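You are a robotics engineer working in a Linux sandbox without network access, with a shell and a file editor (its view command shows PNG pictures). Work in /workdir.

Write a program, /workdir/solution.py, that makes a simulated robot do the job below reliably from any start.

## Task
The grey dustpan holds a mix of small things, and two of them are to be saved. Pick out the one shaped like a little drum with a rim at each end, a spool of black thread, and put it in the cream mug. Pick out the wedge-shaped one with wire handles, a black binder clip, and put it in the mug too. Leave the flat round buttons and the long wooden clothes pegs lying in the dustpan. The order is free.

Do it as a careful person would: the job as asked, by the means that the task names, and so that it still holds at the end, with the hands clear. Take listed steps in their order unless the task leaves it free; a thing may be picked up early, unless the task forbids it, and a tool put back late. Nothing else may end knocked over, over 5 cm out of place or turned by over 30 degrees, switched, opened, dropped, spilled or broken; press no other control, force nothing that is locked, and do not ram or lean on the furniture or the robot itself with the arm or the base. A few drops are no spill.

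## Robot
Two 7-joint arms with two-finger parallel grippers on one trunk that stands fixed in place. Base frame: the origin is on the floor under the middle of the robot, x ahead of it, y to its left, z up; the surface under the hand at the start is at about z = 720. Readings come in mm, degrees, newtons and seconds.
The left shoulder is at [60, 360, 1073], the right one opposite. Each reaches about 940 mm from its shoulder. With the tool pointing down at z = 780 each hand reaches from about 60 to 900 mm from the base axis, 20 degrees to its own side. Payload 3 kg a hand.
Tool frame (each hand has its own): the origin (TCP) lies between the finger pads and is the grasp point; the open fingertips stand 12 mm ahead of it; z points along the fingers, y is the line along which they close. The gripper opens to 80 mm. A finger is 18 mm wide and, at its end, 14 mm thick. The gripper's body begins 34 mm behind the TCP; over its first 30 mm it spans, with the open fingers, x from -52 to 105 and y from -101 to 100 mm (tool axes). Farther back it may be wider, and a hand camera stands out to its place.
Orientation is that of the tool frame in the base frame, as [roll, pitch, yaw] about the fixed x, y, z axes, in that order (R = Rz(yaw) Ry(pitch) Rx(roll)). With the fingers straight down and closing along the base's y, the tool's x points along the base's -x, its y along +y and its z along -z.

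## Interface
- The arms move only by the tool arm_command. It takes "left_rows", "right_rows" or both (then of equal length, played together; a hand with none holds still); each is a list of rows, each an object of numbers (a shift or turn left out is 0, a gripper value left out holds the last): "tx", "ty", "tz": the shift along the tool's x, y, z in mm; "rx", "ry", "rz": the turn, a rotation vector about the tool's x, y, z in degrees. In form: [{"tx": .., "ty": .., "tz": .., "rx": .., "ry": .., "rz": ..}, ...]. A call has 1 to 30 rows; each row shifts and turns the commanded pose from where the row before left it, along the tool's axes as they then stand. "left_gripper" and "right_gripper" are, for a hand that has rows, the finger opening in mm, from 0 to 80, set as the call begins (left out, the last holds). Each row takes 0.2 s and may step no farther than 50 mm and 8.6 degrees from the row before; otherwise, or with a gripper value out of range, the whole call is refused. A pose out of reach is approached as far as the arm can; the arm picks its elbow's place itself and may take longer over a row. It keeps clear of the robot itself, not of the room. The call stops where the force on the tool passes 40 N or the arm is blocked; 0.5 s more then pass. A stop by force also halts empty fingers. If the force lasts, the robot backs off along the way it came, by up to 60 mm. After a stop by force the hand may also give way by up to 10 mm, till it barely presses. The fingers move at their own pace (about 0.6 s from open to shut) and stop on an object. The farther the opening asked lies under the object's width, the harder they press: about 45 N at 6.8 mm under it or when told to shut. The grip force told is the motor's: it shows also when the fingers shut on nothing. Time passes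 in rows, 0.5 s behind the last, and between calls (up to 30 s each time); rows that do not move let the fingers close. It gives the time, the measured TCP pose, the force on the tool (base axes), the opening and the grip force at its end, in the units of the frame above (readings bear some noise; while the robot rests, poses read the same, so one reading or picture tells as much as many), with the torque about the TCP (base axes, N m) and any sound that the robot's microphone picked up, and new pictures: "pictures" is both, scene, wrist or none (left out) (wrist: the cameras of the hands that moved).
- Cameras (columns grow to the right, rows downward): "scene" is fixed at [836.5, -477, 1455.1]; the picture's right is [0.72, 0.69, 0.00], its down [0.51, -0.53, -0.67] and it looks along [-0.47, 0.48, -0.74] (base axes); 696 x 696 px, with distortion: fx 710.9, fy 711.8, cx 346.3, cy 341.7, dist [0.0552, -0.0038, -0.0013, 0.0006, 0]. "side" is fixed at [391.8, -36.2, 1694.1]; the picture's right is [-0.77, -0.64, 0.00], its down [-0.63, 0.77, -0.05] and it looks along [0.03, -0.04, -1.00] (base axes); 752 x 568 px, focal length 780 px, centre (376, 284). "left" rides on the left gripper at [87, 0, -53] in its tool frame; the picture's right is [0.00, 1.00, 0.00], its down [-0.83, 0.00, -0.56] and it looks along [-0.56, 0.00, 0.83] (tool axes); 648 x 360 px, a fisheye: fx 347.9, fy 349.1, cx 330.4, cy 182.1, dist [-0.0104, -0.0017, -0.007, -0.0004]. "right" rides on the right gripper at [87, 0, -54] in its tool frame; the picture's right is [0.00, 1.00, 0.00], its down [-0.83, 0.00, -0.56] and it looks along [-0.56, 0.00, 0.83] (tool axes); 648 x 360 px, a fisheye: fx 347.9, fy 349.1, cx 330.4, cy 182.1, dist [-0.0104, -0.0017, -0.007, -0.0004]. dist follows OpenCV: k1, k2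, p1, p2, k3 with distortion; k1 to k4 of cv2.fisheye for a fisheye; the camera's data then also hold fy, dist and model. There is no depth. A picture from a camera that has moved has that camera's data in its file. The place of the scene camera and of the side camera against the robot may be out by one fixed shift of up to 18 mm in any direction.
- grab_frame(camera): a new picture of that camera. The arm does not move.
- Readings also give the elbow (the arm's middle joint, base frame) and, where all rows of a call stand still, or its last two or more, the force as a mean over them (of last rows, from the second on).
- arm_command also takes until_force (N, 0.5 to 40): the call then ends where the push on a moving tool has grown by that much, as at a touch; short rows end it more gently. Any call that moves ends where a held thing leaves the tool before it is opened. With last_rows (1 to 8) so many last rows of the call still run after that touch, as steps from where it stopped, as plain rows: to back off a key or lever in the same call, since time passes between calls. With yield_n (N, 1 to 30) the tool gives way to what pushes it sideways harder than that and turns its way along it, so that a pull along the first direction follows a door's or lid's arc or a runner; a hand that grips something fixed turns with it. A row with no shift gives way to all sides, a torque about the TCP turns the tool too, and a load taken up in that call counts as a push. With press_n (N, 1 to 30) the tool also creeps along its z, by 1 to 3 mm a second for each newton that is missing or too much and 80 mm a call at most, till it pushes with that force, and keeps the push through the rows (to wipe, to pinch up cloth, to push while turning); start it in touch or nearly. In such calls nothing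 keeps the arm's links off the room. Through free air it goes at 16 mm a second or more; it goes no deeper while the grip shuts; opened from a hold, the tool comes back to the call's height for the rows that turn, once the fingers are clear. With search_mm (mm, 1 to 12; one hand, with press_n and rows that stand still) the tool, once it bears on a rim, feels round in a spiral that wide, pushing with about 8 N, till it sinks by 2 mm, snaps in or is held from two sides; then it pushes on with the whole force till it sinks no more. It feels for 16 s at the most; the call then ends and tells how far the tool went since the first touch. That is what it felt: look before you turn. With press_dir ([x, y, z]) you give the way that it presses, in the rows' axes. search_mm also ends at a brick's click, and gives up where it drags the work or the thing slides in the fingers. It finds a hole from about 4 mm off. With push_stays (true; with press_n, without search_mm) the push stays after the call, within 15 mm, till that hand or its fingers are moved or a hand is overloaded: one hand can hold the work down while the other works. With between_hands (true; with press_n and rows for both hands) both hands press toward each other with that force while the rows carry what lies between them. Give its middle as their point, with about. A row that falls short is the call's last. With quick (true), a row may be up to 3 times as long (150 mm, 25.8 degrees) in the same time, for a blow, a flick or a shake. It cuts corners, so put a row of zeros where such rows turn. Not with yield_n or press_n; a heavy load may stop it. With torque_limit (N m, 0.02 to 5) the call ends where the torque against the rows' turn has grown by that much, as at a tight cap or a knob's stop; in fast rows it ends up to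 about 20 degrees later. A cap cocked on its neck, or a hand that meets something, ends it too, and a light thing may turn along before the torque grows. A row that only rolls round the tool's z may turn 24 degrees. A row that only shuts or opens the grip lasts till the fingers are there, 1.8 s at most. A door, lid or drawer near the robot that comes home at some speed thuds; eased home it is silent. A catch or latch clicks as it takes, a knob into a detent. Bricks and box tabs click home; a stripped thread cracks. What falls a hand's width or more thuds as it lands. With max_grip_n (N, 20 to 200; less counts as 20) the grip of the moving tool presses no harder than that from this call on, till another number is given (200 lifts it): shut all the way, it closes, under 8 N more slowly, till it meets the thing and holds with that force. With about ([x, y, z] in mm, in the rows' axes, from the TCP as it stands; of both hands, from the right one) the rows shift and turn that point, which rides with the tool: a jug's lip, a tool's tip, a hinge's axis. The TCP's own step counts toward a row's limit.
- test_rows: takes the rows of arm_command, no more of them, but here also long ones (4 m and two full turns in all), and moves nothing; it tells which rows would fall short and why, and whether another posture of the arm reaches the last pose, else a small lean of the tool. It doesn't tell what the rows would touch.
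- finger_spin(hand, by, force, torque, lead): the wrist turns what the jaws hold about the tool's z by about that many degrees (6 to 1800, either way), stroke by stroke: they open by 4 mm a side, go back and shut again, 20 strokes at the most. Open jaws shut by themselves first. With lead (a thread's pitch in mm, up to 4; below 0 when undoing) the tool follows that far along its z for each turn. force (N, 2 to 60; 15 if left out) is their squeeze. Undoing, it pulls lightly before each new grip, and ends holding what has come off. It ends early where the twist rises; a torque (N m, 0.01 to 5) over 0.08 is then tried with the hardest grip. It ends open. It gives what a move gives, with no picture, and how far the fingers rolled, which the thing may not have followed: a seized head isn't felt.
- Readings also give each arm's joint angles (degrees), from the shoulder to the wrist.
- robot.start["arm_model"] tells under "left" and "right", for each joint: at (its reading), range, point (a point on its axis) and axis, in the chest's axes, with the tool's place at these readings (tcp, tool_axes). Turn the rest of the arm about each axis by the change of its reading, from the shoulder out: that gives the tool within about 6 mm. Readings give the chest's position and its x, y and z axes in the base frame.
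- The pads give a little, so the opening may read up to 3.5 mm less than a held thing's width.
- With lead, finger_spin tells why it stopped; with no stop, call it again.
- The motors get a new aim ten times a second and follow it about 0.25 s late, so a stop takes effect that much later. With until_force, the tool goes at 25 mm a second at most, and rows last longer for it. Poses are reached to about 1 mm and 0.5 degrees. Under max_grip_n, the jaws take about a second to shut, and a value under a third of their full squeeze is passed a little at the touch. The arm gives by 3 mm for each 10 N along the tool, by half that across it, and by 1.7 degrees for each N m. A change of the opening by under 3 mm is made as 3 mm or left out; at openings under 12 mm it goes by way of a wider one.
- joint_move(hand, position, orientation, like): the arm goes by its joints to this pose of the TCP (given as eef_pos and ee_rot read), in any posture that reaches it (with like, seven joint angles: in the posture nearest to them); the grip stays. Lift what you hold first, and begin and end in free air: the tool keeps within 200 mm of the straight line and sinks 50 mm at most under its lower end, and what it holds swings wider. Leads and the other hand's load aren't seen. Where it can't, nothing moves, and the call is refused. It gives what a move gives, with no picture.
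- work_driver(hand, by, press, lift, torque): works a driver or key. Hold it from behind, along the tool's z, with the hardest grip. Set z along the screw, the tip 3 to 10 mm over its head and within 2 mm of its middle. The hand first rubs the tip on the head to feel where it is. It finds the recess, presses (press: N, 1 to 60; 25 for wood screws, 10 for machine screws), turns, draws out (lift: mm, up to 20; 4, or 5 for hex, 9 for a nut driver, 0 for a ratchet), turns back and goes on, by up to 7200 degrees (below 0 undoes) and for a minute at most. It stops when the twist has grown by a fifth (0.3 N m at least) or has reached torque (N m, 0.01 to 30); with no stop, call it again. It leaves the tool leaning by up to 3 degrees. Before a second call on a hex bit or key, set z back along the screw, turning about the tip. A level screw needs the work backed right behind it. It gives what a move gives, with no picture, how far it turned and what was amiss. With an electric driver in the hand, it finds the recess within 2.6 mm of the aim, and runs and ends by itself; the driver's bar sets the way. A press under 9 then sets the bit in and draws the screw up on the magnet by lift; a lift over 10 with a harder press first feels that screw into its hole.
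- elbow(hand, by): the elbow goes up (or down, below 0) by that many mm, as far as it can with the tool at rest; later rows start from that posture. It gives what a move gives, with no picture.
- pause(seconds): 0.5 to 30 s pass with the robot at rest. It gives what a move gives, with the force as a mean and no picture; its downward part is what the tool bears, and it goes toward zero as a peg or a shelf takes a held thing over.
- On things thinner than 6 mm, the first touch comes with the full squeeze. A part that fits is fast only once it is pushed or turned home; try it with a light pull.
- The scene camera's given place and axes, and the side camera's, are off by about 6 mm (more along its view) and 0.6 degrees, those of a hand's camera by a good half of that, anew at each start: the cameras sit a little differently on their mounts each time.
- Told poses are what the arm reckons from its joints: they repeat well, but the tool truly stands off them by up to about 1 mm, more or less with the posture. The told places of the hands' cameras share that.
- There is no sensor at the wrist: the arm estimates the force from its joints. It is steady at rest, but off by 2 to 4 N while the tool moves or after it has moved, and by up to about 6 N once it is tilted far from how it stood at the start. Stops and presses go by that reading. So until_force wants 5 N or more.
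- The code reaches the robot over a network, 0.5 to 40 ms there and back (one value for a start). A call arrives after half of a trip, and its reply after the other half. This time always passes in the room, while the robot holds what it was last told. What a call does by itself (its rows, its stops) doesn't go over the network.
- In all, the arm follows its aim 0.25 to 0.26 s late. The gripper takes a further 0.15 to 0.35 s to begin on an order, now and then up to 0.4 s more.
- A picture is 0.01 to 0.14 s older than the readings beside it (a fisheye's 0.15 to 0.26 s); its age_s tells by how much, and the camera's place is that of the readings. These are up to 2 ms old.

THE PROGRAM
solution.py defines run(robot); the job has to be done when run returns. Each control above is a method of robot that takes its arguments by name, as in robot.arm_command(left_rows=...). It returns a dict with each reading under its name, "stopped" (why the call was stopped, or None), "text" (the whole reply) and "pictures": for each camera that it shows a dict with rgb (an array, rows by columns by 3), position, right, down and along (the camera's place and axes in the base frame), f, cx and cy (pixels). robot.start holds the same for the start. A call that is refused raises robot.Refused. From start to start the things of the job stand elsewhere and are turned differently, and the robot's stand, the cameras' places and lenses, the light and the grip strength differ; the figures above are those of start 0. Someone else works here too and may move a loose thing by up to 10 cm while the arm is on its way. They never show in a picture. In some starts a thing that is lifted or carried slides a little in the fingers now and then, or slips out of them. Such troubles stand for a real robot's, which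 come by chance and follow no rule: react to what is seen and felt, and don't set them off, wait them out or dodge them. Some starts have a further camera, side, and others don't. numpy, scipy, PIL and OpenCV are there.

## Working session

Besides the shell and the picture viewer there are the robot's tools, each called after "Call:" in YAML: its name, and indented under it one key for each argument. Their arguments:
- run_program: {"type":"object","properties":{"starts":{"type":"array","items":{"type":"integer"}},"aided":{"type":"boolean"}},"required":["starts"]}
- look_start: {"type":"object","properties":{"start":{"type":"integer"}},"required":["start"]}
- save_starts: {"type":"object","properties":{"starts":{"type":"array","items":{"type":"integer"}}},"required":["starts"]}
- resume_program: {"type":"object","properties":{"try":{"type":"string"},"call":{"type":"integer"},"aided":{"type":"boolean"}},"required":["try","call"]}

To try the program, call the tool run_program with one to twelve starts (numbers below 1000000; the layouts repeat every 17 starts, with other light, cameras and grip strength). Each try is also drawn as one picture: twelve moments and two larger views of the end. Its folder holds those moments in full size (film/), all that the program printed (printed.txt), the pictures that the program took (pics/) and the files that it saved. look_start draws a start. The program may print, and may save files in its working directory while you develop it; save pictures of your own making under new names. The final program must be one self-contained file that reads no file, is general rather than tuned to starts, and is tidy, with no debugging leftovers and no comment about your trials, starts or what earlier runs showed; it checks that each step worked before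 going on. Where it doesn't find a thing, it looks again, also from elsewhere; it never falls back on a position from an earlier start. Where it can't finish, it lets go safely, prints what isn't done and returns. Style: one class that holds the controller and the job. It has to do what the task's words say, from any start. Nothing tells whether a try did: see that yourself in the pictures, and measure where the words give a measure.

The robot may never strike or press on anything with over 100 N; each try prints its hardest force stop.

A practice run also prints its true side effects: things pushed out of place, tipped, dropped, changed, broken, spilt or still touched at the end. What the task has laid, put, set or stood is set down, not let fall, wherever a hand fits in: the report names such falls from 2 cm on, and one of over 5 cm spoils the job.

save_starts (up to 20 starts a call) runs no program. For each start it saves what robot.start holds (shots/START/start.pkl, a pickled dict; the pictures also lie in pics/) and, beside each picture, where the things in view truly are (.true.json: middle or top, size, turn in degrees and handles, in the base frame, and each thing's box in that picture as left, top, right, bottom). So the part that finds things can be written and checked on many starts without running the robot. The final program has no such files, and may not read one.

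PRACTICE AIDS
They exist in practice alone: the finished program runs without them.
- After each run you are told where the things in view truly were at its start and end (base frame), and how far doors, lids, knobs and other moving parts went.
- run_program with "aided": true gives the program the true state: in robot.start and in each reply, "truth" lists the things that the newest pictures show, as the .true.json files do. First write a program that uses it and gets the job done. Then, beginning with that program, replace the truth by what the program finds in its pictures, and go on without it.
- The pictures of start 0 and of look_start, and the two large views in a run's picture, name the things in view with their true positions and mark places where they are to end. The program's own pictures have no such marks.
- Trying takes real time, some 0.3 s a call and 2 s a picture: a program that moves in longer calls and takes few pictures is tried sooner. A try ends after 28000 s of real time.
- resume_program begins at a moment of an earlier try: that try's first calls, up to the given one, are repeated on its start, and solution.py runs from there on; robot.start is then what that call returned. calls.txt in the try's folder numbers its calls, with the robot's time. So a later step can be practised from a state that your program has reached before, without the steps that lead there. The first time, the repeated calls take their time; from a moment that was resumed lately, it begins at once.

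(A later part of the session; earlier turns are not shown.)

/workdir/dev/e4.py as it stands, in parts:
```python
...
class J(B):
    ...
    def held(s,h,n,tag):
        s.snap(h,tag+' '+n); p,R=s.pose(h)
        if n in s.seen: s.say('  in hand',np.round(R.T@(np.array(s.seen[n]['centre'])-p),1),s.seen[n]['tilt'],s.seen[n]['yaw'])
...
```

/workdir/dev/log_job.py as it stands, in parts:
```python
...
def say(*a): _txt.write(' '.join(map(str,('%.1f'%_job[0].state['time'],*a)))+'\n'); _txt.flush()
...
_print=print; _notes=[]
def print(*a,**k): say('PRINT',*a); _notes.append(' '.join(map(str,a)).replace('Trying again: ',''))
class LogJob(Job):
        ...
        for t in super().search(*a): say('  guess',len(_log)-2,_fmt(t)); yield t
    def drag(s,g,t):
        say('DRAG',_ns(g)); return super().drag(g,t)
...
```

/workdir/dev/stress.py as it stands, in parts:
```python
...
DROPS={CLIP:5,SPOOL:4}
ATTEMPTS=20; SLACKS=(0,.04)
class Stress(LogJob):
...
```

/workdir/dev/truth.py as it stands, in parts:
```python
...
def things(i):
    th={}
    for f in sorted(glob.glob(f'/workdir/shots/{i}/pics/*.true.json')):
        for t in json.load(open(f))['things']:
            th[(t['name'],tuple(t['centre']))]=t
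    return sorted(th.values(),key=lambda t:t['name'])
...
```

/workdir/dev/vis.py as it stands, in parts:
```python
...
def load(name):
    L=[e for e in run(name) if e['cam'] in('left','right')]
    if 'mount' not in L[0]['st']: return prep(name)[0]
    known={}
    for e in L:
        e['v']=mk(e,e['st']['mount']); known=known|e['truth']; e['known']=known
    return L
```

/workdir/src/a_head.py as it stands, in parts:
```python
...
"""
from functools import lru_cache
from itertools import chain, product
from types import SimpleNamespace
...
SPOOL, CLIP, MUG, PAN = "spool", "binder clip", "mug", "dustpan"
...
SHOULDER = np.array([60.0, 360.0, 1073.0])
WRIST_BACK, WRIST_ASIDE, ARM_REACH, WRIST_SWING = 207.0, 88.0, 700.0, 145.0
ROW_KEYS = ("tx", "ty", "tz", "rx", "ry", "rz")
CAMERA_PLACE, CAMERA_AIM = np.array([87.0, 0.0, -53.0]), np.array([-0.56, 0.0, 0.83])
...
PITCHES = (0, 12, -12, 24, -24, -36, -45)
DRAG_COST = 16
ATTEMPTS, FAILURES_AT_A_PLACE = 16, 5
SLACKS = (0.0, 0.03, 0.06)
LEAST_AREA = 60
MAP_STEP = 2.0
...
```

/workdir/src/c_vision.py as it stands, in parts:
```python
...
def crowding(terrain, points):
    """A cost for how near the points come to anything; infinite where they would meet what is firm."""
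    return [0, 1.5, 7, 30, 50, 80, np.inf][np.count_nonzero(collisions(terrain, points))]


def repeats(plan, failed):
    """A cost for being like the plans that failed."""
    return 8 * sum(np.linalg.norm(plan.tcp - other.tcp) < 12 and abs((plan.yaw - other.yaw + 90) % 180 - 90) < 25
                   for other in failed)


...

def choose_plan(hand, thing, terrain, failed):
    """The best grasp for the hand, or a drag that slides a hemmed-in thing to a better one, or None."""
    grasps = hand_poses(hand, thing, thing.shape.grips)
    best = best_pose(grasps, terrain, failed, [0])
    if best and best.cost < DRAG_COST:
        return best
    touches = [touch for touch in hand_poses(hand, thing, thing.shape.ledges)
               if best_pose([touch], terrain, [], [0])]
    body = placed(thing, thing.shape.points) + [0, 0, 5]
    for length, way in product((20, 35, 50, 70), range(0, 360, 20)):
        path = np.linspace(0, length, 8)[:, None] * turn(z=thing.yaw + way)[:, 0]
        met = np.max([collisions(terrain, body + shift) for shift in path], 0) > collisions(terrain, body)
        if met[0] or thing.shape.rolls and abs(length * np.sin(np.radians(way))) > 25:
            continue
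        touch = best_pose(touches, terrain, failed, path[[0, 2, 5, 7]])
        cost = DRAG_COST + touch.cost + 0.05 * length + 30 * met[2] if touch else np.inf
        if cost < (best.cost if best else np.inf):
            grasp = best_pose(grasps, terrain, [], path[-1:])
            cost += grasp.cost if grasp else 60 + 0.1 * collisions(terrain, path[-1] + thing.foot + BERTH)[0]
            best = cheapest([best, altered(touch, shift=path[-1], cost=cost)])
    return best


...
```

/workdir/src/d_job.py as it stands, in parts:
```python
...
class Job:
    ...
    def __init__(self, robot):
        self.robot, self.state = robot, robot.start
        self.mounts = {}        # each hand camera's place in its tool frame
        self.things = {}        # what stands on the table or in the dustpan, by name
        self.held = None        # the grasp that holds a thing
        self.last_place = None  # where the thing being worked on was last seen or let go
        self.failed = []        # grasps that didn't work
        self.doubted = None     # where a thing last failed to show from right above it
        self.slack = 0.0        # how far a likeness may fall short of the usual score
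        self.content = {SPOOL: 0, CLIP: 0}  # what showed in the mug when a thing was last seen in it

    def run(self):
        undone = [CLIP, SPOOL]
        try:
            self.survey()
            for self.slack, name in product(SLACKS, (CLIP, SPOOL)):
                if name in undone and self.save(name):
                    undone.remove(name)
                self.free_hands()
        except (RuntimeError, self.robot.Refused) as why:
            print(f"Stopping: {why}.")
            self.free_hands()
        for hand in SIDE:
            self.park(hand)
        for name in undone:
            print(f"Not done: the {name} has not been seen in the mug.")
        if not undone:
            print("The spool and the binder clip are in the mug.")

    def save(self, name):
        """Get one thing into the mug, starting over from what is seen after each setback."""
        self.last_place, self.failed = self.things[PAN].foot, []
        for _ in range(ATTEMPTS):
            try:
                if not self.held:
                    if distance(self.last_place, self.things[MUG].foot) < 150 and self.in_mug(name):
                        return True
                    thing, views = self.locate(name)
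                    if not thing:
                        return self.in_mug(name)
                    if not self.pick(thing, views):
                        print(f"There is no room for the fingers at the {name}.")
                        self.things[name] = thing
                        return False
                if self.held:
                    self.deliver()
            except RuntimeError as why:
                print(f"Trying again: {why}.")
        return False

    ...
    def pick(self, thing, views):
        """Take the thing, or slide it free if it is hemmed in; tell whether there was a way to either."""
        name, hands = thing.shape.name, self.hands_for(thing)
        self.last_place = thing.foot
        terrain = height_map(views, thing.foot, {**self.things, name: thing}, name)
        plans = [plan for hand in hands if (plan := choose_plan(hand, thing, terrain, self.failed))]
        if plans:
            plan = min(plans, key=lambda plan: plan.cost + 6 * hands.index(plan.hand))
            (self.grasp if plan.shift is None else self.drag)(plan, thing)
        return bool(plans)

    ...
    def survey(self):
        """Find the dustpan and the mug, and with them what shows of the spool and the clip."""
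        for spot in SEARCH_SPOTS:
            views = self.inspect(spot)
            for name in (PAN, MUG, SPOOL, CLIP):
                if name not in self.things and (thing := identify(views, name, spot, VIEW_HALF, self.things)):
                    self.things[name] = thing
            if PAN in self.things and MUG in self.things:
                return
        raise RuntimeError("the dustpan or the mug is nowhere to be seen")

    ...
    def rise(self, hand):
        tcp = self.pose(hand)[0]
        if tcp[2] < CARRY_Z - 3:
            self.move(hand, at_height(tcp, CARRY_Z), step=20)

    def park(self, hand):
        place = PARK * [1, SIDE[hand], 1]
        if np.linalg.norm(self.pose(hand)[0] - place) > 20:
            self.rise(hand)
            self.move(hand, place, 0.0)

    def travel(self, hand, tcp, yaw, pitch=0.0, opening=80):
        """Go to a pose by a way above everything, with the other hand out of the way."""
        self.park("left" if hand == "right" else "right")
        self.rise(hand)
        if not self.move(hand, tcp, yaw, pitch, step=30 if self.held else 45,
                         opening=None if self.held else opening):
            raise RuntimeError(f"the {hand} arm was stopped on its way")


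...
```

```bash
cd /workdir; head -c 600 runs/015_start7/calls.txt; grep -nE " (82[5-9]|83[0-9])\.[0-9]" runs/015_start7/calls.txt | cut -c1-200 | head -14; awk '$1>=820 && $1<=862' runs/015_start7/log.txt | grep -E "move" | cut -c1-120; python3 - <<'E'
import pickle,numpy as np
for r,a,b in (('015_start7',815,862),('015_start2',1225,1250)):
  L=pickle.load(open(f'/workdir/runs/{r}/log.pkl','rb'))
  for i,(tag,hand,p,st,tr) in enumerate(L):
    if a<st['time']<b: print(i,round(st['time']),tag,hand,st['right_joint angles'] if 'right_joint angles' in st else list(st), st['right_elbow'], st['left_eef_pos'])
S=pickle.load(open('/workdir/shots/0/start.pkl','rb')); print([ (j['range']) for j in S['arm_model']['right']['joints']] if 'joints' in S['arm_model']['right'] else S['arm_model']['right'])
E
```

```text
1 3.0 s arm_command
2 5.1 s arm_command
3 5.1 s grab_frame
4 8.8 s arm_command
5 8.8 s grab_frame
6 27.2 s arm_command
7 30.1 s arm_command
8 30.1 s grab_frame
9 33.8 s arm_command
10 33.8 s grab_frame
11 39.8 s arm_command
12 43.3 s arm_command
13 43.3 s grab_frame
14 46.7 s arm_command
15 46.7 s grab_frame
16 50.0 s arm_command
17 50.0 s grab_frame
18 54.5 s arm_command
19 59.8 s arm_command
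20 59.8 s grab_frame
21 62.3 s arm_command
22 64.6 s arm_command
23 64.6 s grab_frame
24 68.1 s arm_command
25 68.1 s grab_frame
26 81.0 s arm_command
27 81.0 s grab_frame
28 84.3 s arm_command
29 84.3 s261:261 827.3 s arm_command
262:262 827.3 s grab_frame
263:263 829.3 s arm_command
264:264 829.3 s grab_frame
265:265 830.1 s arm_command
266:266 830.1 s grab_frame
267:267 830.8 s arm_command
268:268 830.8 s grab_frame
269:269 832.4 s arm_command
270:270 833.2 s arm_command
271:271 837.5 s arm_command
823.7 right move [ 636.6 -206.2  898.4] 15 -33 err 1.0 0.1 gap 80.0 F [-1.5, 0.4, -1.4]  
827.3 right move [ 586.  -177.   898.4] 105 -33 err 0.6 0.2 gap 80.0 F [-1.4, -1.1, 0.2]  
829.3 right move [591.7 111.5 885. ] 122 0.0 err 63.2 7.5 gap 80.0 F [-3.1, 0.0, -0.3]  OFF
830.1 right move [591.7 111.5 885. ] 42 0.0 err 64.0 75.6 gap 80.0 F [-2.8, 0.1, -0.3]  OFF
830.8 right move [591.7 111.5 885. ] -38 0.0 err 64.0 153.9 gap 80.0 F [-2.5, 0.4, -0.2]  OFF
832.4 right move [592.4 111.8 885. ] 75 0 err 64.4 40.5 gap 42.1 F [-2.4, 0.5, -0.7]  OFF
833.2 right move [592.4 111.8 801.5] 75 0 err 107.2 39.9 gap 42.1 F [-2.1, 1.2, 0.0]  OFF
837.5 right move [ 430. -470. 1050.] 0 0.0 err 3.1 0.4 gap 42.1 F [-1.1, 0.1, -0.4]  OFF
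840.4 left move [550.2  96.4 967.4] 20 -14 err 1.3 0.3 gap 80.0 F [-2.0, 0.2, 1.0]  
843.9 left move [577.  153.9 967.4] -70 -14 err 0.5 0.4 gap 80.0 F [-1.8, -1.2, 1.0]  
850.4 left move [ 430.  470. 1050.] 0 0.0 err 1.0 0.2 gap 80.0 F [-2.0, -1.6, 2.2]  
856.2 right move [591.7 111.5 885. ] 122 0.0 err 1.3 0.4 gap 80.0 F [-2.0, -0.5, -1.1]  
859.4 right move [591.7 111.5 885. ] 42 0.0 err 0.4 0.3 gap 80.0 F [-1.9, -1.2, -1.3]  
99 824 in_mug right [157.1, -56.7, -124.5, 80.1, -35.4, 98.9, 21.6] [353.0, -410.0, 1206.9] [430.6, 469.1, 1050.9]
100 827 in_mug right [149.0, -43.6, -112.7, 115.7, -71.7, 82.6, -34.6] [306.0, -419.0, 1279.9] [430.5, 469.1, 1050.9]
101 829 close_views right [163.7, -86.1, -89.7, 92.7, -90.8, 95.0, -42.1] [386.2, -369.2, 1095.1] [430.6, 469.0, 1051.0]
102 830 close_views right [163.8, -87.4, -88.6, 92.5, -92.1, 96.3, -41.0] [386.1, -369.0, 1089.1] [430.5, 469.1, 1050.9]
103 831 close_views right [163.9, -87.4, -88.7, 92.3, -91.9, 96.4, -39.5] [386.0, -367.9, 1088.8] [430.5, 469.1, 1050.9]
104 840 overview left [67.7, -81.6, -61.8, 142.7, -62.5, 99.7, 34.8] [11.0, -672.0, 1157.8] [549.3, 95.7, 968.1]
105 844 overview left [67.7, -81.6, -61.8, 142.7, -62.5, 99.7, 34.8] [11.0, -671.0, 1157.8] [576.9, 154.3, 967.7]
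106 856 close_views right [51.0, 41.2, -11.8, 86.7, 9.8, 53.2, -85.1] [242.0, -162.0, 1258.1] [430.4, 470.4, 1049.3]
107 859 close_views right [61.3, 43.5, -25.0, 86.5, 21.0, 54.7, -11.7] [221.1, -137.8, 1251.1] [430.4, 470.4, 1049.2]
144 1228 close_views right [141.8, -78.3, -89.5, 140.2, -82.5, 81.4, -29.5] [353.8, -486.0, 1138.0] [431.0, 469.1, 1050.8]
145 1231 close_views right [141.6, -73.4, -90.2, 140.4, -79.3, 77.1, 49.4] [349.1, -483.9, 1163.1] [431.0, 469.2, 1050.8]
146 1235 close_views right [144.0, -37.6, -97.0, 143.0, -55.5, 47.5, 118.5] [271.1, -412.0, 1316.9] [430.8, 469.3, 1050.8]
147 1244 overview right [141.2, -79.0, -78.7, 137.9, -60.5, 88.2, 93.3] [350.2, -489.0, 1148.9] [431.0, 469.1, 1050.8]
148 1248 overview right [143.4, -79.2, -75.8, 135.8, -71.0, 106.0, 4.9] [354.1, -477.9, 1152.1] [431.0, 469.2, 1050.8]
{'at': [6.67, -12.29, 6.88, 133.29, 1.71, 58.92, 12.48], 'range': [[-164.0, 164.0], [-99.0, 99.0], [-164.0, 164.0], [6.0, 174.0], [-164.0, 164.0], [-33.0, 179.0], [-209.0, 119.0]], 'point': [[60.0, -360.0, 0.0], [60.0, -360.0, 0.0], [-6.8, -367.8, 308.8], [71.6, -348.7, 326.2], [433.7, -265.8, 198.6], [433.7, -265.8, 198.6], [519.6, -246.8, 91.6]], 'axis': [[0.0, 0.0, 1.0], [-0.1161, 0.9932, 0.0], [-0.2113, -0.0247, 0.9771], [-0.2315, 0.9725, -0.0255], [0.8361, 0.1855, -0.5162], [-0.2166, 0.9763, 0.0001], [0.0, 0.0001, -1.0]], 'slides': [False, False, False, False, False, False, False], 'tcp': [519.6, -246.8, -8.4], 'tool_axes': [[-1.0, -0.0004, 0.0], [-0.0004, 1.0, 0.0001], [0.0, 0.0001, -1.0]]}
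```

```bash
cd /workdir; python3 - <<'E'
import pickle,numpy as np,glob
for r in sorted(glob.glob('runs/01[0-5]_start*')):
    try: L=pickle.load(open(r+'/log.pkl','rb'))
    except Exception as e: continue
    out=r[5:]+' n=%d '%len(L)
    for h in('left','right'):
        J=np.array([st[h+'_joint angles'] for _,_,_,st,_ in L])
        first=[round(st['time']) for _,_,_,st,_ in L if abs(st[h+'_joint angles'][0])>110][:1]
        out+=' %s j1 %d..%d j2 %d..%d j3 %d..%d %s|'%(h[0],J[:,0].min(),J[:,0].max(),J[:,1].min(),J[:,1].max(),J[:,2].min(),J[:,2].max(),first)
    print(out)
L=pickle.load(open('runs/015_start7/log.pkl','rb'))
for i,(tag,hand,p,st,tr) in enumerate(L[:100]):
    if hand=='right' and i%4==0: print(i,tag,np.round(st['right_joint angles']).astype(int).tolist(),np.round(st['right_eef_pos']).astype(int).tolist(),round(st['right_elbow'][2]))
E
```

```text
Traceback (most recent call last):
  File "<stdin>", line 9, in <module>
IndexError: too many indices for array: array is 1-dimensional, but 2 were indexed
```

```bash
cd /workdir; cat > dev/joints.py <<'E'
import pickle,numpy as np,glob,sys
for r in sorted(glob.glob('/workdir/runs/'+sys.argv[1])):
    try: L=pickle.load(open(r+'/log.pkl','rb')); assert L
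    except Exception as e: continue
    out=r[14:]+' n=%d '%len(L)
    for h in('left','right'):
        J=np.array([st[h+'_joint angles'] for _,_,_,st,_ in L])
        first=[round(st['time']) for _,_,_,st,_ in L if abs(st[h+'_joint angles'][0])>110][:1]
        out+=' %s j1 %d..%d j2 %d..%d j3 %d..%d %s|'%(h[0],J[:,0].min(),J[:,0].max(),J[:,1].min(),J[:,1].max(),J[:,2].min(),J[:,2].max(),first)
    print(out)
E
python3 dev/joints.py '01[0-5]_start*'; python3 - <<'E'
import pickle,numpy as np
L=pickle.load(open('/workdir/runs/015_start7/log.pkl','rb'))
for i,(tag,hand,p,st,tr) in enumerate(L[:100]):
    if hand=='right' and i%4==0: print(i,tag,np.round(st['right_joint angles']).astype(int).tolist(),np.round(st['right_eef_pos']).astype(int).tolist(),round(st['right_elbow'][2]))
E
```

```text
011_start1 n=289  l j1 -27..34 j2 -28..46 j3 -15..34 []| r j1 -31..47 j2 -27..59 j3 -20..60 []|
011_start16 n=166  l j1 -143..34 j2 -36..45 j3 -19..136 [1007]| r j1 -32..120 j2 -54..63 j3 -140..38 [1234]|
011_start3 n=195  l j1 -163..31 j2 -61..64 j3 -16..139 [491]| r j1 -17..164 j2 -80..72 j3 -143..26 [793]|
011_start5 n=385  l j1 -157..32 j2 -82..46 j3 -17..141 [499]| r j1 -143..163 j2 -84..74 j3 -142..163 [857]|
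011_start6 n=113  l j1 -162..15 j2 -65..47 j3 -4..144 [287]| r j1 -27..53 j2 -36..58 j3 -17..41 []|
011_start8 n=218  l j1 -162..10 j2 -65..46 j3 0..140 [231]| r j1 -3..153 j2 -43..64 j3 -143..26 [207]|
013_start0 n=1  l j1 37..37 j2 27..27 j3 -13..-13 []| r j1 -5..-5 j2 -27..-27 j3 -10..-10 []|
014_start0 n=2  l j1 34..35 j2 23..23 j3 -15..-14 []| r j1 -5..-5 j2 -27..-27 j3 -10..-10 []|
015_start2 n=263  l j1 -162..12 j2 -82..45 j3 -2..141 [390]| r j1 -46..163 j2 -85..63 j3 -142..33 [494]|
015_start4 n=177  l j1 -144..10 j2 -34..66 j3 0..141 [218]| r j1 -8..147 j2 -61..66 j3 -143..24 [317]|
015_start7 n=260  l j1 -160..31 j2 -70..65 j3 -18..142 [529]| r j1 -12..163 j2 -87..61 j3 -143..18 [370]|
015_start9 n=149  l j1 -162..15 j2 -66..55 j3 -4..140 [431]| r j1 -44..84 j2 -40..68 j3 -61..37 []|
24 close_views [41, 49, -9, 73, 8, 59, 76] [675, 68, 885] 1220
28 close_views [37, 40, 0, 87, 0, 52, -80] [626, 67, 884] 1260
36 close_views [86, 35, -45, 111, 33, 48, 59] [507, 64, 885] 1299
44 approach [164, -73, -110, 106, -78, 67, 8] [507, 64, 798] 1140
48 close_views [161, -66, -103, 107, -70, 72, 38] [507, 64, 885] 1187
56 close_views [161, -65, -103, 109, -69, 71, 119] [495, 67, 885] 1189
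60 close_views [161, -81, -93, 104, -82, 85, -40] [507, 80, 885] 1116
68 close_views [162, -78, -95, 105, -80, 82, 40] [497, 83, 886] 1130
72 overview [111, -70, -73, 152, -52, 80, 90] [315, -132, 968] 1202
80 overview [34, 55, -25, 56, 21, 73, 42] [792, -94, 948] 1194
84 close_views [20, 4, -23, 145, 3, 30, -82] [518, -389, 886] 1382
88 overview [31, -48, -46, 164, -42, 73, -14] [323, -444, 968] 1327
92 overview [8, 54, -30, 59, 25, 72, -60] [821, -487, 950] 1202
96 overview [70, 15, -119, 142, 3, 55, -50] [316, -698, 968] 1388
```

```bash
cd /workdir; python3 - <<'E'
import pickle,numpy as np,json,cv2
L=pickle.load(open('/workdir/runs/015_start4/log.pkl','rb'))
for t in L[4][4]: print({k:v for k,v in t.items() if k!='box'})
ims=[cv2.imdecode(L[i][2]['rgb'],1)[...,::-1] for i in (17,35)]
cv2.imwrite('dev/m.png',np.hstack(ims))
E
sed -n 1,60p dev/cover.py
```

```text
{'name': 'thread spool', 'centre': [540.0, 110.0, 745.0], 'size': [28.0, 28.0, 43.0], 'yaw': 90.0, 'tilt': 0, 'foot_top_z': [724.0, 767.0]}
{'name': 'mug', 'centre': [750.0, -96.0, 767.0], 'size': [116.0, 78.0, 95.0], 'yaw': 87.0, 'tilt': 0, 'foot_top_z': [720.0, 815.0], 'handles': [[753.0, -42.0, 775.0]]}
{'name': 'binder clip', 'centre': [600.0, 190.0, 732.0], 'size': [32.0, 53.0, 17.0], 'yaw': 90.0, 'tilt': 0, 'foot_top_z': [723.0, 741.0]}
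{'name': 'dustpan', 'centre': [608.0, 150.0, 752.0], 'size': [343.0, 245.0, 64.0], 'yaw': -180.0, 'tilt': 0, 'foot_top_z': [720.0, 784.0], 'handles': [[726.0, 150.0, 769.0]]}
{'name': 'button', 'centre': [600.0, 130.0, 725.0], 'size': [22.0, 21.0, 4.0], 'yaw': 90.0, 'tilt': 0, 'foot_top_z': [723.0, 727.0]}
{'name': 'button', 'centre': [530.0, 180.0, 726.0], 'size': [22.0, 21.0, 4.0], 'yaw': 90.0, 'tilt': 0, 'foot_top_z': [724.0, 728.0]}
{'name': 'clothes peg', 'centre': [530.0, 231.0, 729.0], 'size': [72.0, 12.0, 10.0], 'yaw': 90.0, 'tilt': 0, 'foot_top_z': [724.0, 734.0]}
{'name': 'clothes peg', 'centre': [610.0, 70.0, 728.0], 'size': [72.0, 12.0, 10.0], 'yaw': 90.0, 'tilt': 0, 'foot_top_z': [723.0, 733.0]}
{'name': 'button', 'centre': [520.0, 60.0, 726.0], 'size': [22.0, 21.0, 4.0], 'yaw': 90.0, 'tilt': 0, 'foot_top_z': [724.0, 728.0]}
{'name': 'tape dispenser', 'centre': [340.0, -50.0, 756.0], 'size': [150.0, 58.0, 72.0], 'yaw': 82.0, 'tilt': 0, 'foot_top_z': [720.0, 792.0]}
{'name': 'M pouch zip', 'centre': [967.0, 120.0, 721.0], 'size': [215.0, 10.0, 2.0], 'yaw': 90.0, 'tilt': 1, 'foot_top_z': [720.0, 722.0]}
{'name': 'M pouch zip pull', 'centre': [967.0, 34.0, 728.0], 'moves': 'turns', 'axis': [1.0, 0.0, 0.01], 'pivot': [967.0, 25.0, 728.0], 'now': -0.0, 'shut_open': [0.0, 175.0]}
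{'name': 'M pouch zip slider', 'centre': [967.0, 25.0, 724.0], 'handles': [[967.0, 25.0, 725.0]], 'moves': 'slides', 'axis': [0.0, 1.0, 0.0], 'now': 0.0, 'shut_open': [191.0, 0.0]}
# planner coverage on made-up scenes
from vis import *
from multiprocessing import Pool
import vis
cv2.setNumThreads(1)
G=globals()
def scene(seed):
    r=np.random.default_rng(seed)
    pan=SimpleNamespace(shape=SHAPES[PAN][0],foot=np.array([r.choice([545.,595.]),r.choice([50.,100,150]),720]),yaw=0)
    while 1:
        mug=SimpleNamespace(shape=SHAPES[MUG][0],foot=np.array([r.uniform(520,750),r.uniform(-290,-85),720]),yaw=r.uniform(0,360))
        if pan.foot[1]-mug.foot[1]>230: break
    name=r.choice([CLIP,SPOOL]); k=r.choice([0,0,0,0,1,2]) if name==CLIP else r.choice([0,1,1])
    things={PAN:pan,MUG:mug}
    if name==CLIP: things[SPOOL]=SimpleNamespace(shape=SHAPES[SPOOL][0],foot=pan.foot+[-5,-40,3.5],yaw=0)
    clut=[pan.foot+box([-23,-7],[44,118],[0]),pan.foot+box([57,73],[-117,-43],[0])]+[pan.foot+[x,y,0]+ring(10.5,0) for x,y in((-15,30),(55,-20),(-25,-90))]
    def tmap(t):
        cells=grid(t.foot,240,MAP_STEP); m=footprint(cells,clut)
        vis.clutter_votes=lambda *a:np.float32(np.where(m,1,-9))
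        v=SimpleNamespace(eye=at_height(t.foot,1e6))
        return height_map([v],t.foot,{**things,name:t},name)
    mode=r.choice(['pan','wall','corner','lip','mug','out'])
    for _ in range(300):
        sg=r.choice([-1,1])
        p={'pan':[r.uniform(-50,90),r.uniform(-100,100)],'wall':[r.uniform(-60,90),sg*r.uniform(90,110)] if r.random()<.5 else [r.uniform(75,98),r.uniform(-100,100)],
           'corner':[r.uniform(70,98),sg*r.uniform(85,110)],'lip':[r.uniform(-120,-55),r.uniform(-105,105)],'out':[r.uniform(-60,130),-r.uniform(130,165)],'mug':[0,0]}[mode]
        f=pan.foot+[*p,0] if mode!='mug' else mug.foot+turn(z=r.uniform(0,360))[:,0]*r.uniform(48,110)
        f[2]=ground(pan,f); t=SimpleNamespace(shape=SHAPES[name][k],foot=f,yaw=r.uniform(0,360))
        B=placed(t,t.shape.points)+[0,0,5]; H=pan_heights(pan,B[:,:2])[0]+720
        if (H>B[:,2]).any() or np.hypot(*(B-mug.foot)[:,:2].T).min()<40: continue
        cells=grid(f,60,1.); me=footprint(cells,[B])
        if (me&footprint(cells,clut+[placed(x,c) for n,x in things.items() if n!=PAN for c,_,_ in x.shape.parts])).any(): continue
        break
    else: return None
    t0=time.process_time(); hist=[]; f0=t.foot.copy()
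    for step in range(4):
        ter=tmap(t); p=cheapest(choose_plan(h,t,ter,[]) for h in SIDE)
        if p is None: hist.append('NONE'); break
        hist.append(('g' if p.shift is None else 'd')+('!' if crowding(ter,p.tcp+p.offsets)>=30 else ''))
        if p.shift is None: break
        f=t.foot+p.shift; f[2]=ground(pan,f); t=altered(t,foot=f)
    return seed,mode,name[:4]+str(k),' '.join(hist),(f0-(pan if mode!='mug' else mug).foot).round(),round(t.yaw),time.process_time()-t0
if __name__=='__main__':
    from collections import Counter
    with Pool(2) as p: R=[x for x in p.map(scene,range(int(sys.argv[1]),int(sys.argv[2]))) if x]
    for m in sorted({x[1] for x in R}): print(m,dict(Counter(x[3] for x in R if x[1]==m)))
    for x in R:
        if x[3][-1]!='g': print(*x[:6])
    print('cpu',np.percentile([x[6] for x in R],[50,90,100]))
```

View /workdir/dev/m.png

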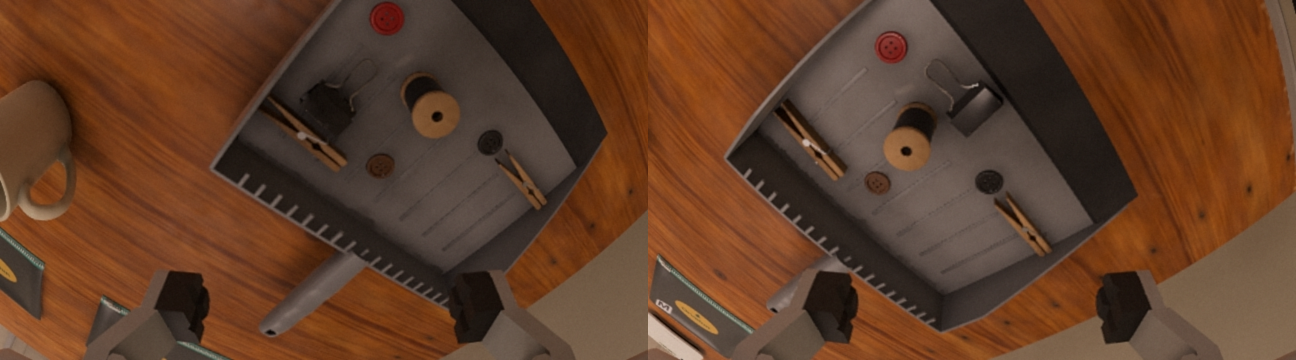

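```bash
cd /workdir; grep -E "GRASP|DROP|choose_release|grip [1-9]|mug_content" runs/015_start9/log.txt | cut -c1-150 | awk '$1>700 && $1<1000'; python3 - <<'E'
import pickle,numpy as np
L=pickle.load(open('/workdir/runs/015_start9/log.pkl','rb'))
for i,(tag,hand,p,st,tr) in enumerate(L):
    if tag in('deliver','in_mug'): print(i,round(st['time']),tag,st[hand+'_eef_pos'],[(t['name'][:6],t['centre'],t['foot_top_z']) for t in tr if t['name'] in('binder clip','thread spool')])
E
```

```text
716.6 DROP binder clip 4 pan [585.  94. 885.] -25
718.8 grip 50 51.1 19.7
804.6 GRASP {'hand': 'right', 'tcp': [563.2, -234.9, 737.3], 'yaw': 185.8, 'pitch': -45, 'width': 32, 'opening': 46, 'cost': 8.2}
835.5 DROP binder clip 5 corner [638. 168. 795.] 0
838.0 grip 50 50.2 0.0
876.1 GRASP {'hand': 'left', 'tcp': [624.3, 182.5, 763.5], 'yaw': -48.2, 'pitch': 0, 'width': 13, 'opening': 27, 'cost': 4.2}
897.8   choose_release None (0.0s)
915.9 grip 21.4 21.4 0.1
949.5 GRASP {'hand': 'right', 'tcp': [429.8, 118.9, 741.0], 'yaw': 147.5, 'pitch': 0, 'width': 32, 'opening': 46, 'cost': 0.7}
970.1   choose_release {'tcp': [637.4, -291.7, 830.0], 'yaw': 6.7, 'pitch': 0} (0.0s)
980.4 grip 38.3 38.3 0.2
984.3   mug_content view 111 {'spool': 0, 'binder clip': 407} (0.0s)
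995.8 GRASP {'hand': 'right', 'tcp': [590.2, 59.4, 756.5], 'yaw': 45.0, 'pitch': 0, 'width': 28, 'opening': 42, 'cost': 0.2}
8 73 in_mug [677.3, -288.6, 898.0] [('thread', [590.0, 60.0, 745.0], [724.0, 767.0]), ('binder', [471.0, -206.0, 728.0], [720.0, 737.0])]
9 76 in_mug [633.1, -248.3, 899.1] [('thread', [590.0, 60.0, 745.0], [724.0, 767.0]), ('binder', [471.0, -206.0, 728.0], [720.0, 737.0])]
109 975 deliver [638.7, -291.0, 884.6] [('thread', [590.0, 60.0, 745.0], [724.0, 767.0]), ('binder', [636.0, -291.0, 889.0], [862.0, 916.0])]
110 978 deliver [637.4, -289.2, 829.3] [('thread', [590.0, 60.0, 745.0], [724.0, 767.0]), ('binder', [634.0, -289.0, 834.0], [806.0, 861.0])]
111 984 in_mug [678.8, -283.8, 897.5] [('thread', [590.0, 60.0, 745.0], [724.0, 767.0]), ('binder', [648.0, -283.0, 752.0], [725.0, 779.0])]
146 1265 deliver [637.5, -289.8, 886.1] [('thread', [638.0, -290.0, 886.0], [867.0, 905.0]), ('binder', [648.0, -283.0, 752.0], [725.0, 779.0])]
147 1270 deliver [639.4, -290.1, 815.7] [('thread', [640.0, -290.0, 815.0], [796.0, 834.0]), ('binder', [648.0, -283.0, 752.0], [725.0, 779.0])]
148 1276 in_mug [679.4, -284.1, 898.7] [('thread', [629.0, -293.0, 741.0], [722.0, 760.0]), ('binder', [655.0, -285.0, 752.0], [725.0, 779.0])]
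```

```bash
cd /workdir; cat runs/015_start9/printed.txt; ls runs/015_start9 runs/015_start9/film | head -30; grep -rl "dropped" runs/015_start9 2>/dev/null | head; awk '$1>=876 && $1<=985' runs/015_start9/log.txt | grep -E "move|grip|TRUTH|identify bin" | cut -c1-130 | grep -vE " (885|96.|1050)\.. ?\]"
```

```text
pictures 149 cpu 369 10 ['The spool and the binder clip are in the mug.']
runs/015_start9:
calls.txt
film
film.png
log.pkl
log.txt
notes.txt
pics
printed.txt
solution.py

runs/015_start9/film:
00_0s.png
01_39s.png
02_81s.png
03_121s.png
04_217s.png
05_287s.png
06_405s.png
07_525s.png
08_744s.png
09_921s.png
10_1196s.png
11_1279s.png
876.1   identify binder clip views [97, 98, 99] half 25 -> binder clip1 [624.3 182.5 723.5] yaw 132 score 0.60 (1.7s)
876.1 TRUTH binder clip [627.0, 180.0, 749.0] yaw 42.0 tilt 97
882.6 right move [ 430. -470. 1050.] 0 0.0 err 3.2 0.4 gap 79.9 F [0.2, 1.2, -0.8]  OFF
889.8 left move [624.3 182.5 808.5] -48 0 err 1.0 0.2 gap 26.8 F [-1.1, -1.7, 0.4]  
892.8 left move [624.2 182.2 763.5] -48 0 err 0.3 0.3 gap 26.8 F [0.4, -0.8, -0.4]  
895.3 grip 0 14.4 31.5
907.2 left move [430. 120. 885.] -33 0 err 0.7 0.4 gap 14.4 F [-0.2, -3.2, 0.3]  
913.6 left move [430. 120. 760.] -33 0 err 1.1 0.2 gap 14.4 F [0.9, -0.4, -0.3]  
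915.9 grip 21.4 21.4 0.1
938.3 left move [ 430.  470. 1050.] 0 0.0 err 0.6 0.1 gap 79.9 F [1.3, -1.2, -1.0]  
949.5   identify binder clip views [105, 106, 107] half 25 -> binder clip1 [429.8 118.9 720. ] yaw 147 score 0.55 (1.4s)
949.5 TRUTH binder clip [433.0, 118.0, 745.0] yaw 57.0 tilt 97
961.7 right move [429.8 118.9 786. ] 147 0 err 1.1 0.2 gap 46.1 F [-1.4, -0.6, 1.3]  
964.9 right move [430.1 119.1 741. ] 147 0 err 0.7 0.2 gap 46.1 F [-0.8, 0.4, -0.3]  
967.4 grip 0 31.3 31.7
978.2 right move [ 637.9 -289.3  830. ] 7 0 err 0.9 0.2 gap 31.3 F [-0.8, 1.4, 2.1]  
980.4 grip 38.3 38.3 0.2
984.3 right move [ 678.7 -284.   898.4] 7 -33 err 0.9 0.3 gap 79.9 F [-0.6, 0.7, -3.4]  
```

```bash
cd /workdir; python3 - <<'E'
import pickle,numpy as np,glob
# all releases at the mug in all logged runs: tcp z, held thing's foot z, where it came to rest
for r in sorted(glob.glob('runs/0*_start*')):
    try: L=pickle.load(open(r+'/log.pkl','rb'))
    except Exception: continue
    o=[]
    for i in range(len(L)-1):
        tag,hand,p,st,tr=L[i]
        if tag=='deliver' and L[i+1][0]=='in_mug' and tr:
            for t in tr:
                if t['name'] in('binder clip','thread spool') and t['foot_top_z'][1]>810:
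                    e=[u for u in L[i+1][4] if u['name']==t['name']]
                    o.append('%s tcp %d gap %d foot %d->%s'%(t['name'][:3],st[hand+'_eef_pos'][2],st[hand+'_finger_gap'],t['foot_top_z'][0],e and int(e[0]['foot_top_z'][0])))
    if o: print(r[5:],' | '.join(o))
E
```

```text
007_start7 bin tcp 830 gap 30 foot 773->727
008_start12 bin tcp 830 gap 13 foot 817->727
008_start14 bin tcp 831 gap 31 foot 816->727
008_start15 thr tcp 830 gap 16 foot 801->724
009_start12 bin tcp 830 gap 31 foot 811->727 | thr tcp 803 gap 16 foot 774->730
009_start13 bin tcp 830 gap 31 foot 816->727 | thr tcp 804 gap 16 foot 774->733
009_start14 bin tcp 830 gap 31 foot 816->727 | thr tcp 804 gap 16 foot 774->721
009_start15 bin tcp 828 gap 31 foot 814->727 | thr tcp 804 gap 16 foot 775->730
015_start2 bin tcp 829 gap 31 foot 793->714
015_start4 thr tcp 830 gap 43 foot 810->723 | bin tcp 829 gap 31 foot 814->725
015_start7 bin tcp 829 gap 31 foot 812->727
015_start9 bin tcp 829 gap 31 foot 806->725 | thr tcp 815 gap 15 foot 796->722
```

```bash
cd /workdir; cp -r src src_v3; python3 - <<'E'
import re
def sub(f,a,b):
    s=open(f).read(); assert s.count(a)==1,(f,a,s.count(a)); open(f,'w').write(s.replace(a,b))
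A,C,D='src/a_head.py','src/c_vision.py','src/d_job.py'
sub(A,'from functools import lru_cache\n','from contextlib import suppress\nfrom functools import lru_cache\n')
sub(A,'DRAG_COST = 16\n','DRAG_COST, PAN_PLAY = 45, 36\n')
sub(A,'SLACKS = (0.0, 0.03, 0.06)\n','# Each round of the job takes fainter likenesses and costlier plans than the one before.\nROUNDS = ((0.0, 15), (0.03, np.inf), (0.06, np.inf))\n')
sub(A,'WRIST_BACK, WRIST_ASIDE, ARM_REACH, WRIST_SWING = 207.0, 88.0, 700.0, 145.0\n','WRIST_BACK, WRIST_ASIDE, ARM_REACH = 207.0, 88.0, 700.0\nWRIST_SWING, SHOULDER_SWING = 145.0, 75.0\n')
sub(C,'[0, 1.5, 7, 30, 50, 80, np.inf]','[0, 1.5, 7, 16, 30, 40, np.inf]')
sub(C,'return 8 * sum(np.linalg.norm(plan.tcp - other.tcp) < 12 and abs((plan.yaw - other.yaw + 90) % 180 - 90) < 25\n                   for other in failed)',
      'return 14 * sum(np.linalg.norm(plan.tcp - other.tcp) < 12 and abs((plan.yaw - other.yaw + 90) % 180 - 90) < 25\n                    for other in failed)')
sub(C,'''def choose_plan(hand, thing, terrain, failed):
    """The best grasp for the hand, or a drag that slides a hemmed-in thing to a better one, or None."""''',
'''def choose_plan(hand, thing, terrain, failed, strayed):
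    """The best grasp for the hand, or a drag that slides a hemmed-in thing to a better one, or None.

    The dustpan may come along with a drag, so none goes far the way that it has already strayed.
    """''')
sub(C,'product((20, 35, 50, 70), range(0, 360, 20))','product((15, 25, 35), range(0, 360, 20))')
sub(C,'''        if met[0] or thing.shape.rolls and abs(length * np.sin(np.radians(way))) > 25:
            continue''','''        rolled = thing.shape.rolls * abs(length * np.sin(np.radians(way)))
        if met[0] or rolled > 25 or np.linalg.norm(strayed + path[-1]) > PAN_PLAY:
            continue''')
sub(D,'''        self.slack = 0.0        # how far a likeness may fall short of the usual score
''','''        self.pan_home = None    # where the dustpan was first found
        self.slack, self.most_cost = ROUNDS[0]
''')
sub(D,'''            self.survey()
            for self.slack, name in product(SLACKS, (CLIP, SPOOL)):''','''            self.survey()
            for (self.slack, self.most_cost), name in product(ROUNDS, (CLIP, SPOOL)):''')
sub(D,'''print(f"There is no room for the fingers at the {name}.")''','''print(f"The {name} is hard to get at.")''')
sub(D,'''        plans = [plan for hand in hands if (plan := choose_plan(hand, thing, terrain, self.failed))]
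        if plans:''','''        strayed = self.things[PAN].foot - self.pan_home
        plans = [choose_plan(hand, thing, terrain, self.failed, strayed) for hand in hands]
        plans = [plan for plan in plans if plan and plan.cost < self.most_cost]
        if plans:''')
sub(D,'''            if PAN in self.things and MUG in self.things:
                return''','''            if PAN in self.things and MUG in self.things:
                self.pan_home = self.things[PAN].foot
                return''')
sub(D,'''    def travel(self, hand, tcp, yaw, pitch=0.0, opening=80):
        """Go to a pose by a way above everything, with the other hand out of the way."""
        self.park("left" if hand == "right" else "right")
        self.rise(hand)
''','''    def unwind(self, hand):
        """Give an arm its first posture back if its shoulder joints have crept toward their stops."""
        joints = f"{hand}_joint angles"
        if max(abs(self.state[joints][0]), abs(self.state[joints][2])) > SHOULDER_SWING:
            self.park(hand)
            with suppress(self.robot.Refused):
                self.state = self.robot.joint_move(hand=hand, position=self.state[f"{hand}_eef_pos"],
                                                   orientation=self.state[f"{hand}_ee_rot"],
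                                                   like=self.robot.start[joints])

    def travel(self, hand, tcp, yaw, pitch=0.0, opening=80):
        """Go to a pose by a way above everything, with the other hand out of the way."""
        self.park("left" if hand == "right" else "right")
        self.rise(hand)
        if not self.held:
            self.unwind(hand)
''')
sub('dev/stress.py','ATTEMPTS=20; SLACKS=(0,.04)','ATTEMPTS=20')
sub('dev/log_job.py','''    def drag(s,g,t):''','''    def unwind(s,hand):
        a=s.state[hand+'_joint angles']; super().unwind(hand)
        if a!=s.state[hand+'_joint angles']: say('UNWIND',hand,np.round(a),np.round(s.state[hand+'_joint angles']),s.state['stopped'])
    def drag(s,g,t):''')
sub('dev/cover.py','choose_plan(h,t,ter,[])','choose_plan(h,t,ter,[],np.zeros(3))')
E
cat > dev/exp3.py <<'E'

# ================= dev only: release higher than usual, to learn what the report calls a fall
_cr=choose_release; _extra={}
def choose_release(held,mug):
    r=_cr(held,mug)
    if r: r.tcp=r.tcp+[0,0,_extra[held.name]]; _print('extra',held.name,_extra[held.name],'tcp z',round(r.tcp[2]))
    return r
def run(robot):
    import os
    k=0
    while 1:
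        try: os.mkdir('/tmp/exp3_%d'%k); break
        except FileExistsError: k+=1
    _extra[CLIP],_extra[SPOOL]=[(12,30),(30,55),(55,80)][k%3]
    LogJob(robot).run()
E
rm -rf /tmp/exp3_*; cat dev/smoke.py | head -50; dev/build.sh log_job; cd dev; OMP_NUM_THREADS=1 timeout 500 python3 -u smoke.py 40 2>&1 | tail -5; cd ..; dev/build.sh log_job exp3
```

```text
# replays recorded pictures by nearest pose; catches plain coding errors
import sys,os,pickle,numpy as np,cv2
from scipy.spatial.transform import Rotation as Ro
L=pickle.load(open('/workdir/runs/009_start15/log.pkl','rb'))
os.makedirs('/tmp/smoke',exist_ok=True); os.chdir('/tmp/smoke')
class Robot:
    class Refused(Exception): pass
    def __init__(s):
        s.st=dict(L[0][3]); s.st.update(stopped=None,left_eef_pos=[590,160,1075],right_eef_pos=[520,-240,1064],left_ee_rot=[180,0,180],right_ee_rot=[180,0,180]); s.start=dict(s.st); s.n=0; s.k=0; s.w=[31,16.6]
    def arm_command(s,**k):
        s.n+=1
        if s.n>int(sys.argv[1]): print('smoke ok'); os._exit(0)
        for h in('left','right'):
            p=np.array(s.st[h+'_eef_pos'],float); R=Ro.from_euler('xyz',s.st[h+'_ee_rot'],degrees=True)
            for r in k.get(h+'_rows',[]):
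                p=p+R.apply([r.get(a,0) for a in('tx','ty','tz')]); R=R*Ro.from_rotvec([r.get(a,0) for a in('rx','ry','rz')],degrees=True)
            s.st[h+'_eef_pos']=p; s.st[h+'_ee_rot']=R.as_euler('xyz',degrees=True)
            if h+'_gripper' in k: s.st[h+'_finger_gap']=k[h+'_gripper'] or (31 if p[2]<745 else 16.6)
        return dict(s.st)
    def pause(s,seconds): return dict(s.st)
    def grab_frame(s,camera):
        R=Ro.from_euler('xyz',s.st[camera+'_ee_rot'],degrees=True)
        d=lambda i:np.linalg.norm(np.array(L[i][3][camera+'_eef_pos'])-s.st[camera+'_eef_pos'])+100*(Ro.from_euler('xyz',L[i][3][camera+'_ee_rot'],degrees=True)*R.inv()).magnitude()+1e4*(L[i][1]!=camera)+.5*abs(i-s.k)
        s.k=min(range(len(L)),key=d); p=dict(L[s.k][2]); p['rgb']=cv2.imdecode(p['rgb'],1)
        return dict(s.st,pictures={camera:p},truth=L[s.k][4])
G={}; exec(compile(open('/workdir/solution.py').read(),'solution.py','exec'),G); G['run'](Robot())
1122 solution.py
pictures 18 cpu 25 1 ['The spool and the binder clip are in the mug.']
1137 solution.py
```

Call:
run_program:
  starts: [0,2,3]
  aided: true

```text
start 0: the program ran to its end; ended at 117 s after 49 calls; force stops 0; side effects: none; picture: runs/016_start0/film.png
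truly, at the start (base frame, mm): thread spool middle [540.0, 60.0, 745.0], turned 90.0 degrees; mug middle [543.0, -269.0, 767.0], turned -12.0 degrees; binder clip middle [600.0, 140.0, 732.0], turned 90.0 degrees; dustpan middle [608.0, 100.0, 752.0], turned -180.0 degrees; clothes peg middle [530.0, 181.0, 729.0], turned 90.0 degrees; button middle [530.0, 130.0, 726.0], turned 90.0 degrees; button middle [600.0, 80.0, 725.0], turned 90.0 degrees; clothes peg middle [610.0, 20.0, 728.0], turned 90.0 degrees; marker pen middle [350.0, -290.0, 729.0], turned 102.0 degrees; button middle [520.0, 10.0, 726.0], turned 90.0 degrees; tape dispenser middle [340.0, -100.0, 756.0], turned 82.0 degrees
truly, at the end (base frame, mm): thread spool middle [514.0, -272.0, 741.0], turned 3.0 degrees; mug middle [543.0, -269.0, 767.0], turned -12.0 degrees; binder clip middle [526.0, -268.0, 735.0], turned 101.0 degrees; marker pen middle [350.0, -290.0, 729.0], turned 102.0 degrees; clothes peg middle [530.0, 181.0, 729.0], turned 90.0 degrees
truly, parts that move: M pouch zip pull turns from 0 (shut) to 175 (open) degrees: -0 at the start, -0 to -0 on the way, -0 at the end; M pouch zip slider slides from 191 (shut) to 0 (open) mm: 0 at the start, 0 to 0 on the way, 0 at the end
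extra binder clip 55 tcp z 885
extra spool 80 tcp z 895
pictures 18 cpu 23 1 ['The spool and the binder clip are in the mug.']

start 2: the program ran to its end; ended at 160 s after 67 calls; force stops 0; side effects: none; picture: runs/016_start2/film.png
truly, at the start (base frame, mm): thread spool middle [540.0, 60.0, 745.0], turned 90.0 degrees; mug middle [542.0, -227.0, 767.0], turned 65.0 degrees; binder clip middle [600.0, 140.0, 732.0], turned 90.0 degrees; clothes peg middle [530.0, 181.0, 729.0], turned 90.0 degrees; button middle [530.0, 130.0, 726.0], turned 90.0 degrees; marker pen middle [350.0, -290.0, 729.0], turned 102.0 degrees; dustpan middle [608.0, 100.0, 752.0], turned 180.0 degrees; tape dispenser middle [340.0, -100.0, 756.0], turned 82.0 degrees; button middle [600.0, 80.0, 725.0], turned 90.0 degrees; button middle [520.0, 10.0, 726.0], turned 90.0 degrees; clothes peg middle [610.0, 20.0, 728.0], turned 90.0 degrees
truly, at the end (base frame, mm): thread spool middle [525.0, -256.0, 754.0], turned 83.0 degrees; mug middle [541.0, -227.0, 767.0], turned 65.0 degrees; binder clip middle [535.0, -245.0, 735.0], turned 110.0 degrees; marker pen middle [350.0, -290.0, 729.0], turned 102.0 degrees; clothes peg middle [530.0, 181.0, 729.0], turned 90.0 degrees
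truly, parts that move: M pouch zip pull turns from 0 (shut) to 175 (open) degrees: -0 at the start, -0 to -0 on the way, -0 at the end; M pouch zip slider slides from 191 (shut) to 0 (open) mm: 0 at the start, 0 to 0 on the way, 0 at the end
extra binder clip 12 tcp z 842
extra spool 30 tcp z 845
pictures 24 cpu 27 2 ['The spool and the binder clip are in the mug.']

start 3: the program ran to its end; ended at 200 s after 78 calls; force stops 0; side effects: none; picture: runs/016_start3/film.png
truly, at the start (base frame, mm): thread spool middle [590.0, 110.0, 745.0], turned 90.0 degrees; mug middle [690.0, -229.0, 767.0], turned -143.0 degrees; binder clip middle [650.0, 190.0, 732.0], turned 90.0 degrees; clothes peg middle [580.0, 231.0, 729.0], turned 90.0 degrees; button middle [580.0, 180.0, 726.0], turned 90.0 degrees; dustpan middle [658.0, 150.0, 752.0], turned -180.0 degrees; button middle [650.0, 130.0, 725.0], turned 90.0 degrees; button middle [570.0, 60.0, 726.0], turned 90.0 degrees; clothes peg middle [660.0, 70.0, 728.0], turned 90.0 degrees; tape dispenser middle [390.0, -50.0, 756.0], turned 82.0 degrees; marker pen middle [400.0, -240.0, 729.0], turned 102.0 degrees
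truly, at the end (base frame, mm): thread spool middle [714.0, -211.0, 741.0], turned 26.0 degrees; mug middle [690.0, -228.0, 767.0], turned -143.0 degrees; binder clip middle [702.0, -214.0, 735.0], turned -62.0 degrees; marker pen middle [400.0, -240.0, 729.0], turned 102.0 degrees; clothes peg middle [580.0, 231.0, 729.0], turned 90.0 degrees
truly, parts that move: M pouch zip pull turns from 0 (shut) to 175 (open) degrees: -0 at the start, -0 to -0 on the way, -0 at the end; M pouch zip slider slides from 191 (shut) to 0 (open) mm: 0 at the start, 0 to 0 on the way, 0 at the end; L pouch zip pull turns from 0 (shut) to 175 (open) degrees: -0 at the start, -0 to -0 on the way, -0 at the end; L pouch zip slider slides from 191 (shut) to 0 (open) mm: 0 at the start, 0 to 0 on the way, 0 at the end
extra binder clip 30 tcp z 860
extra spool 55 tcp z 870
pictures 26 cpu 35 1 ['The spool and the binder clip are in the mug.']
```

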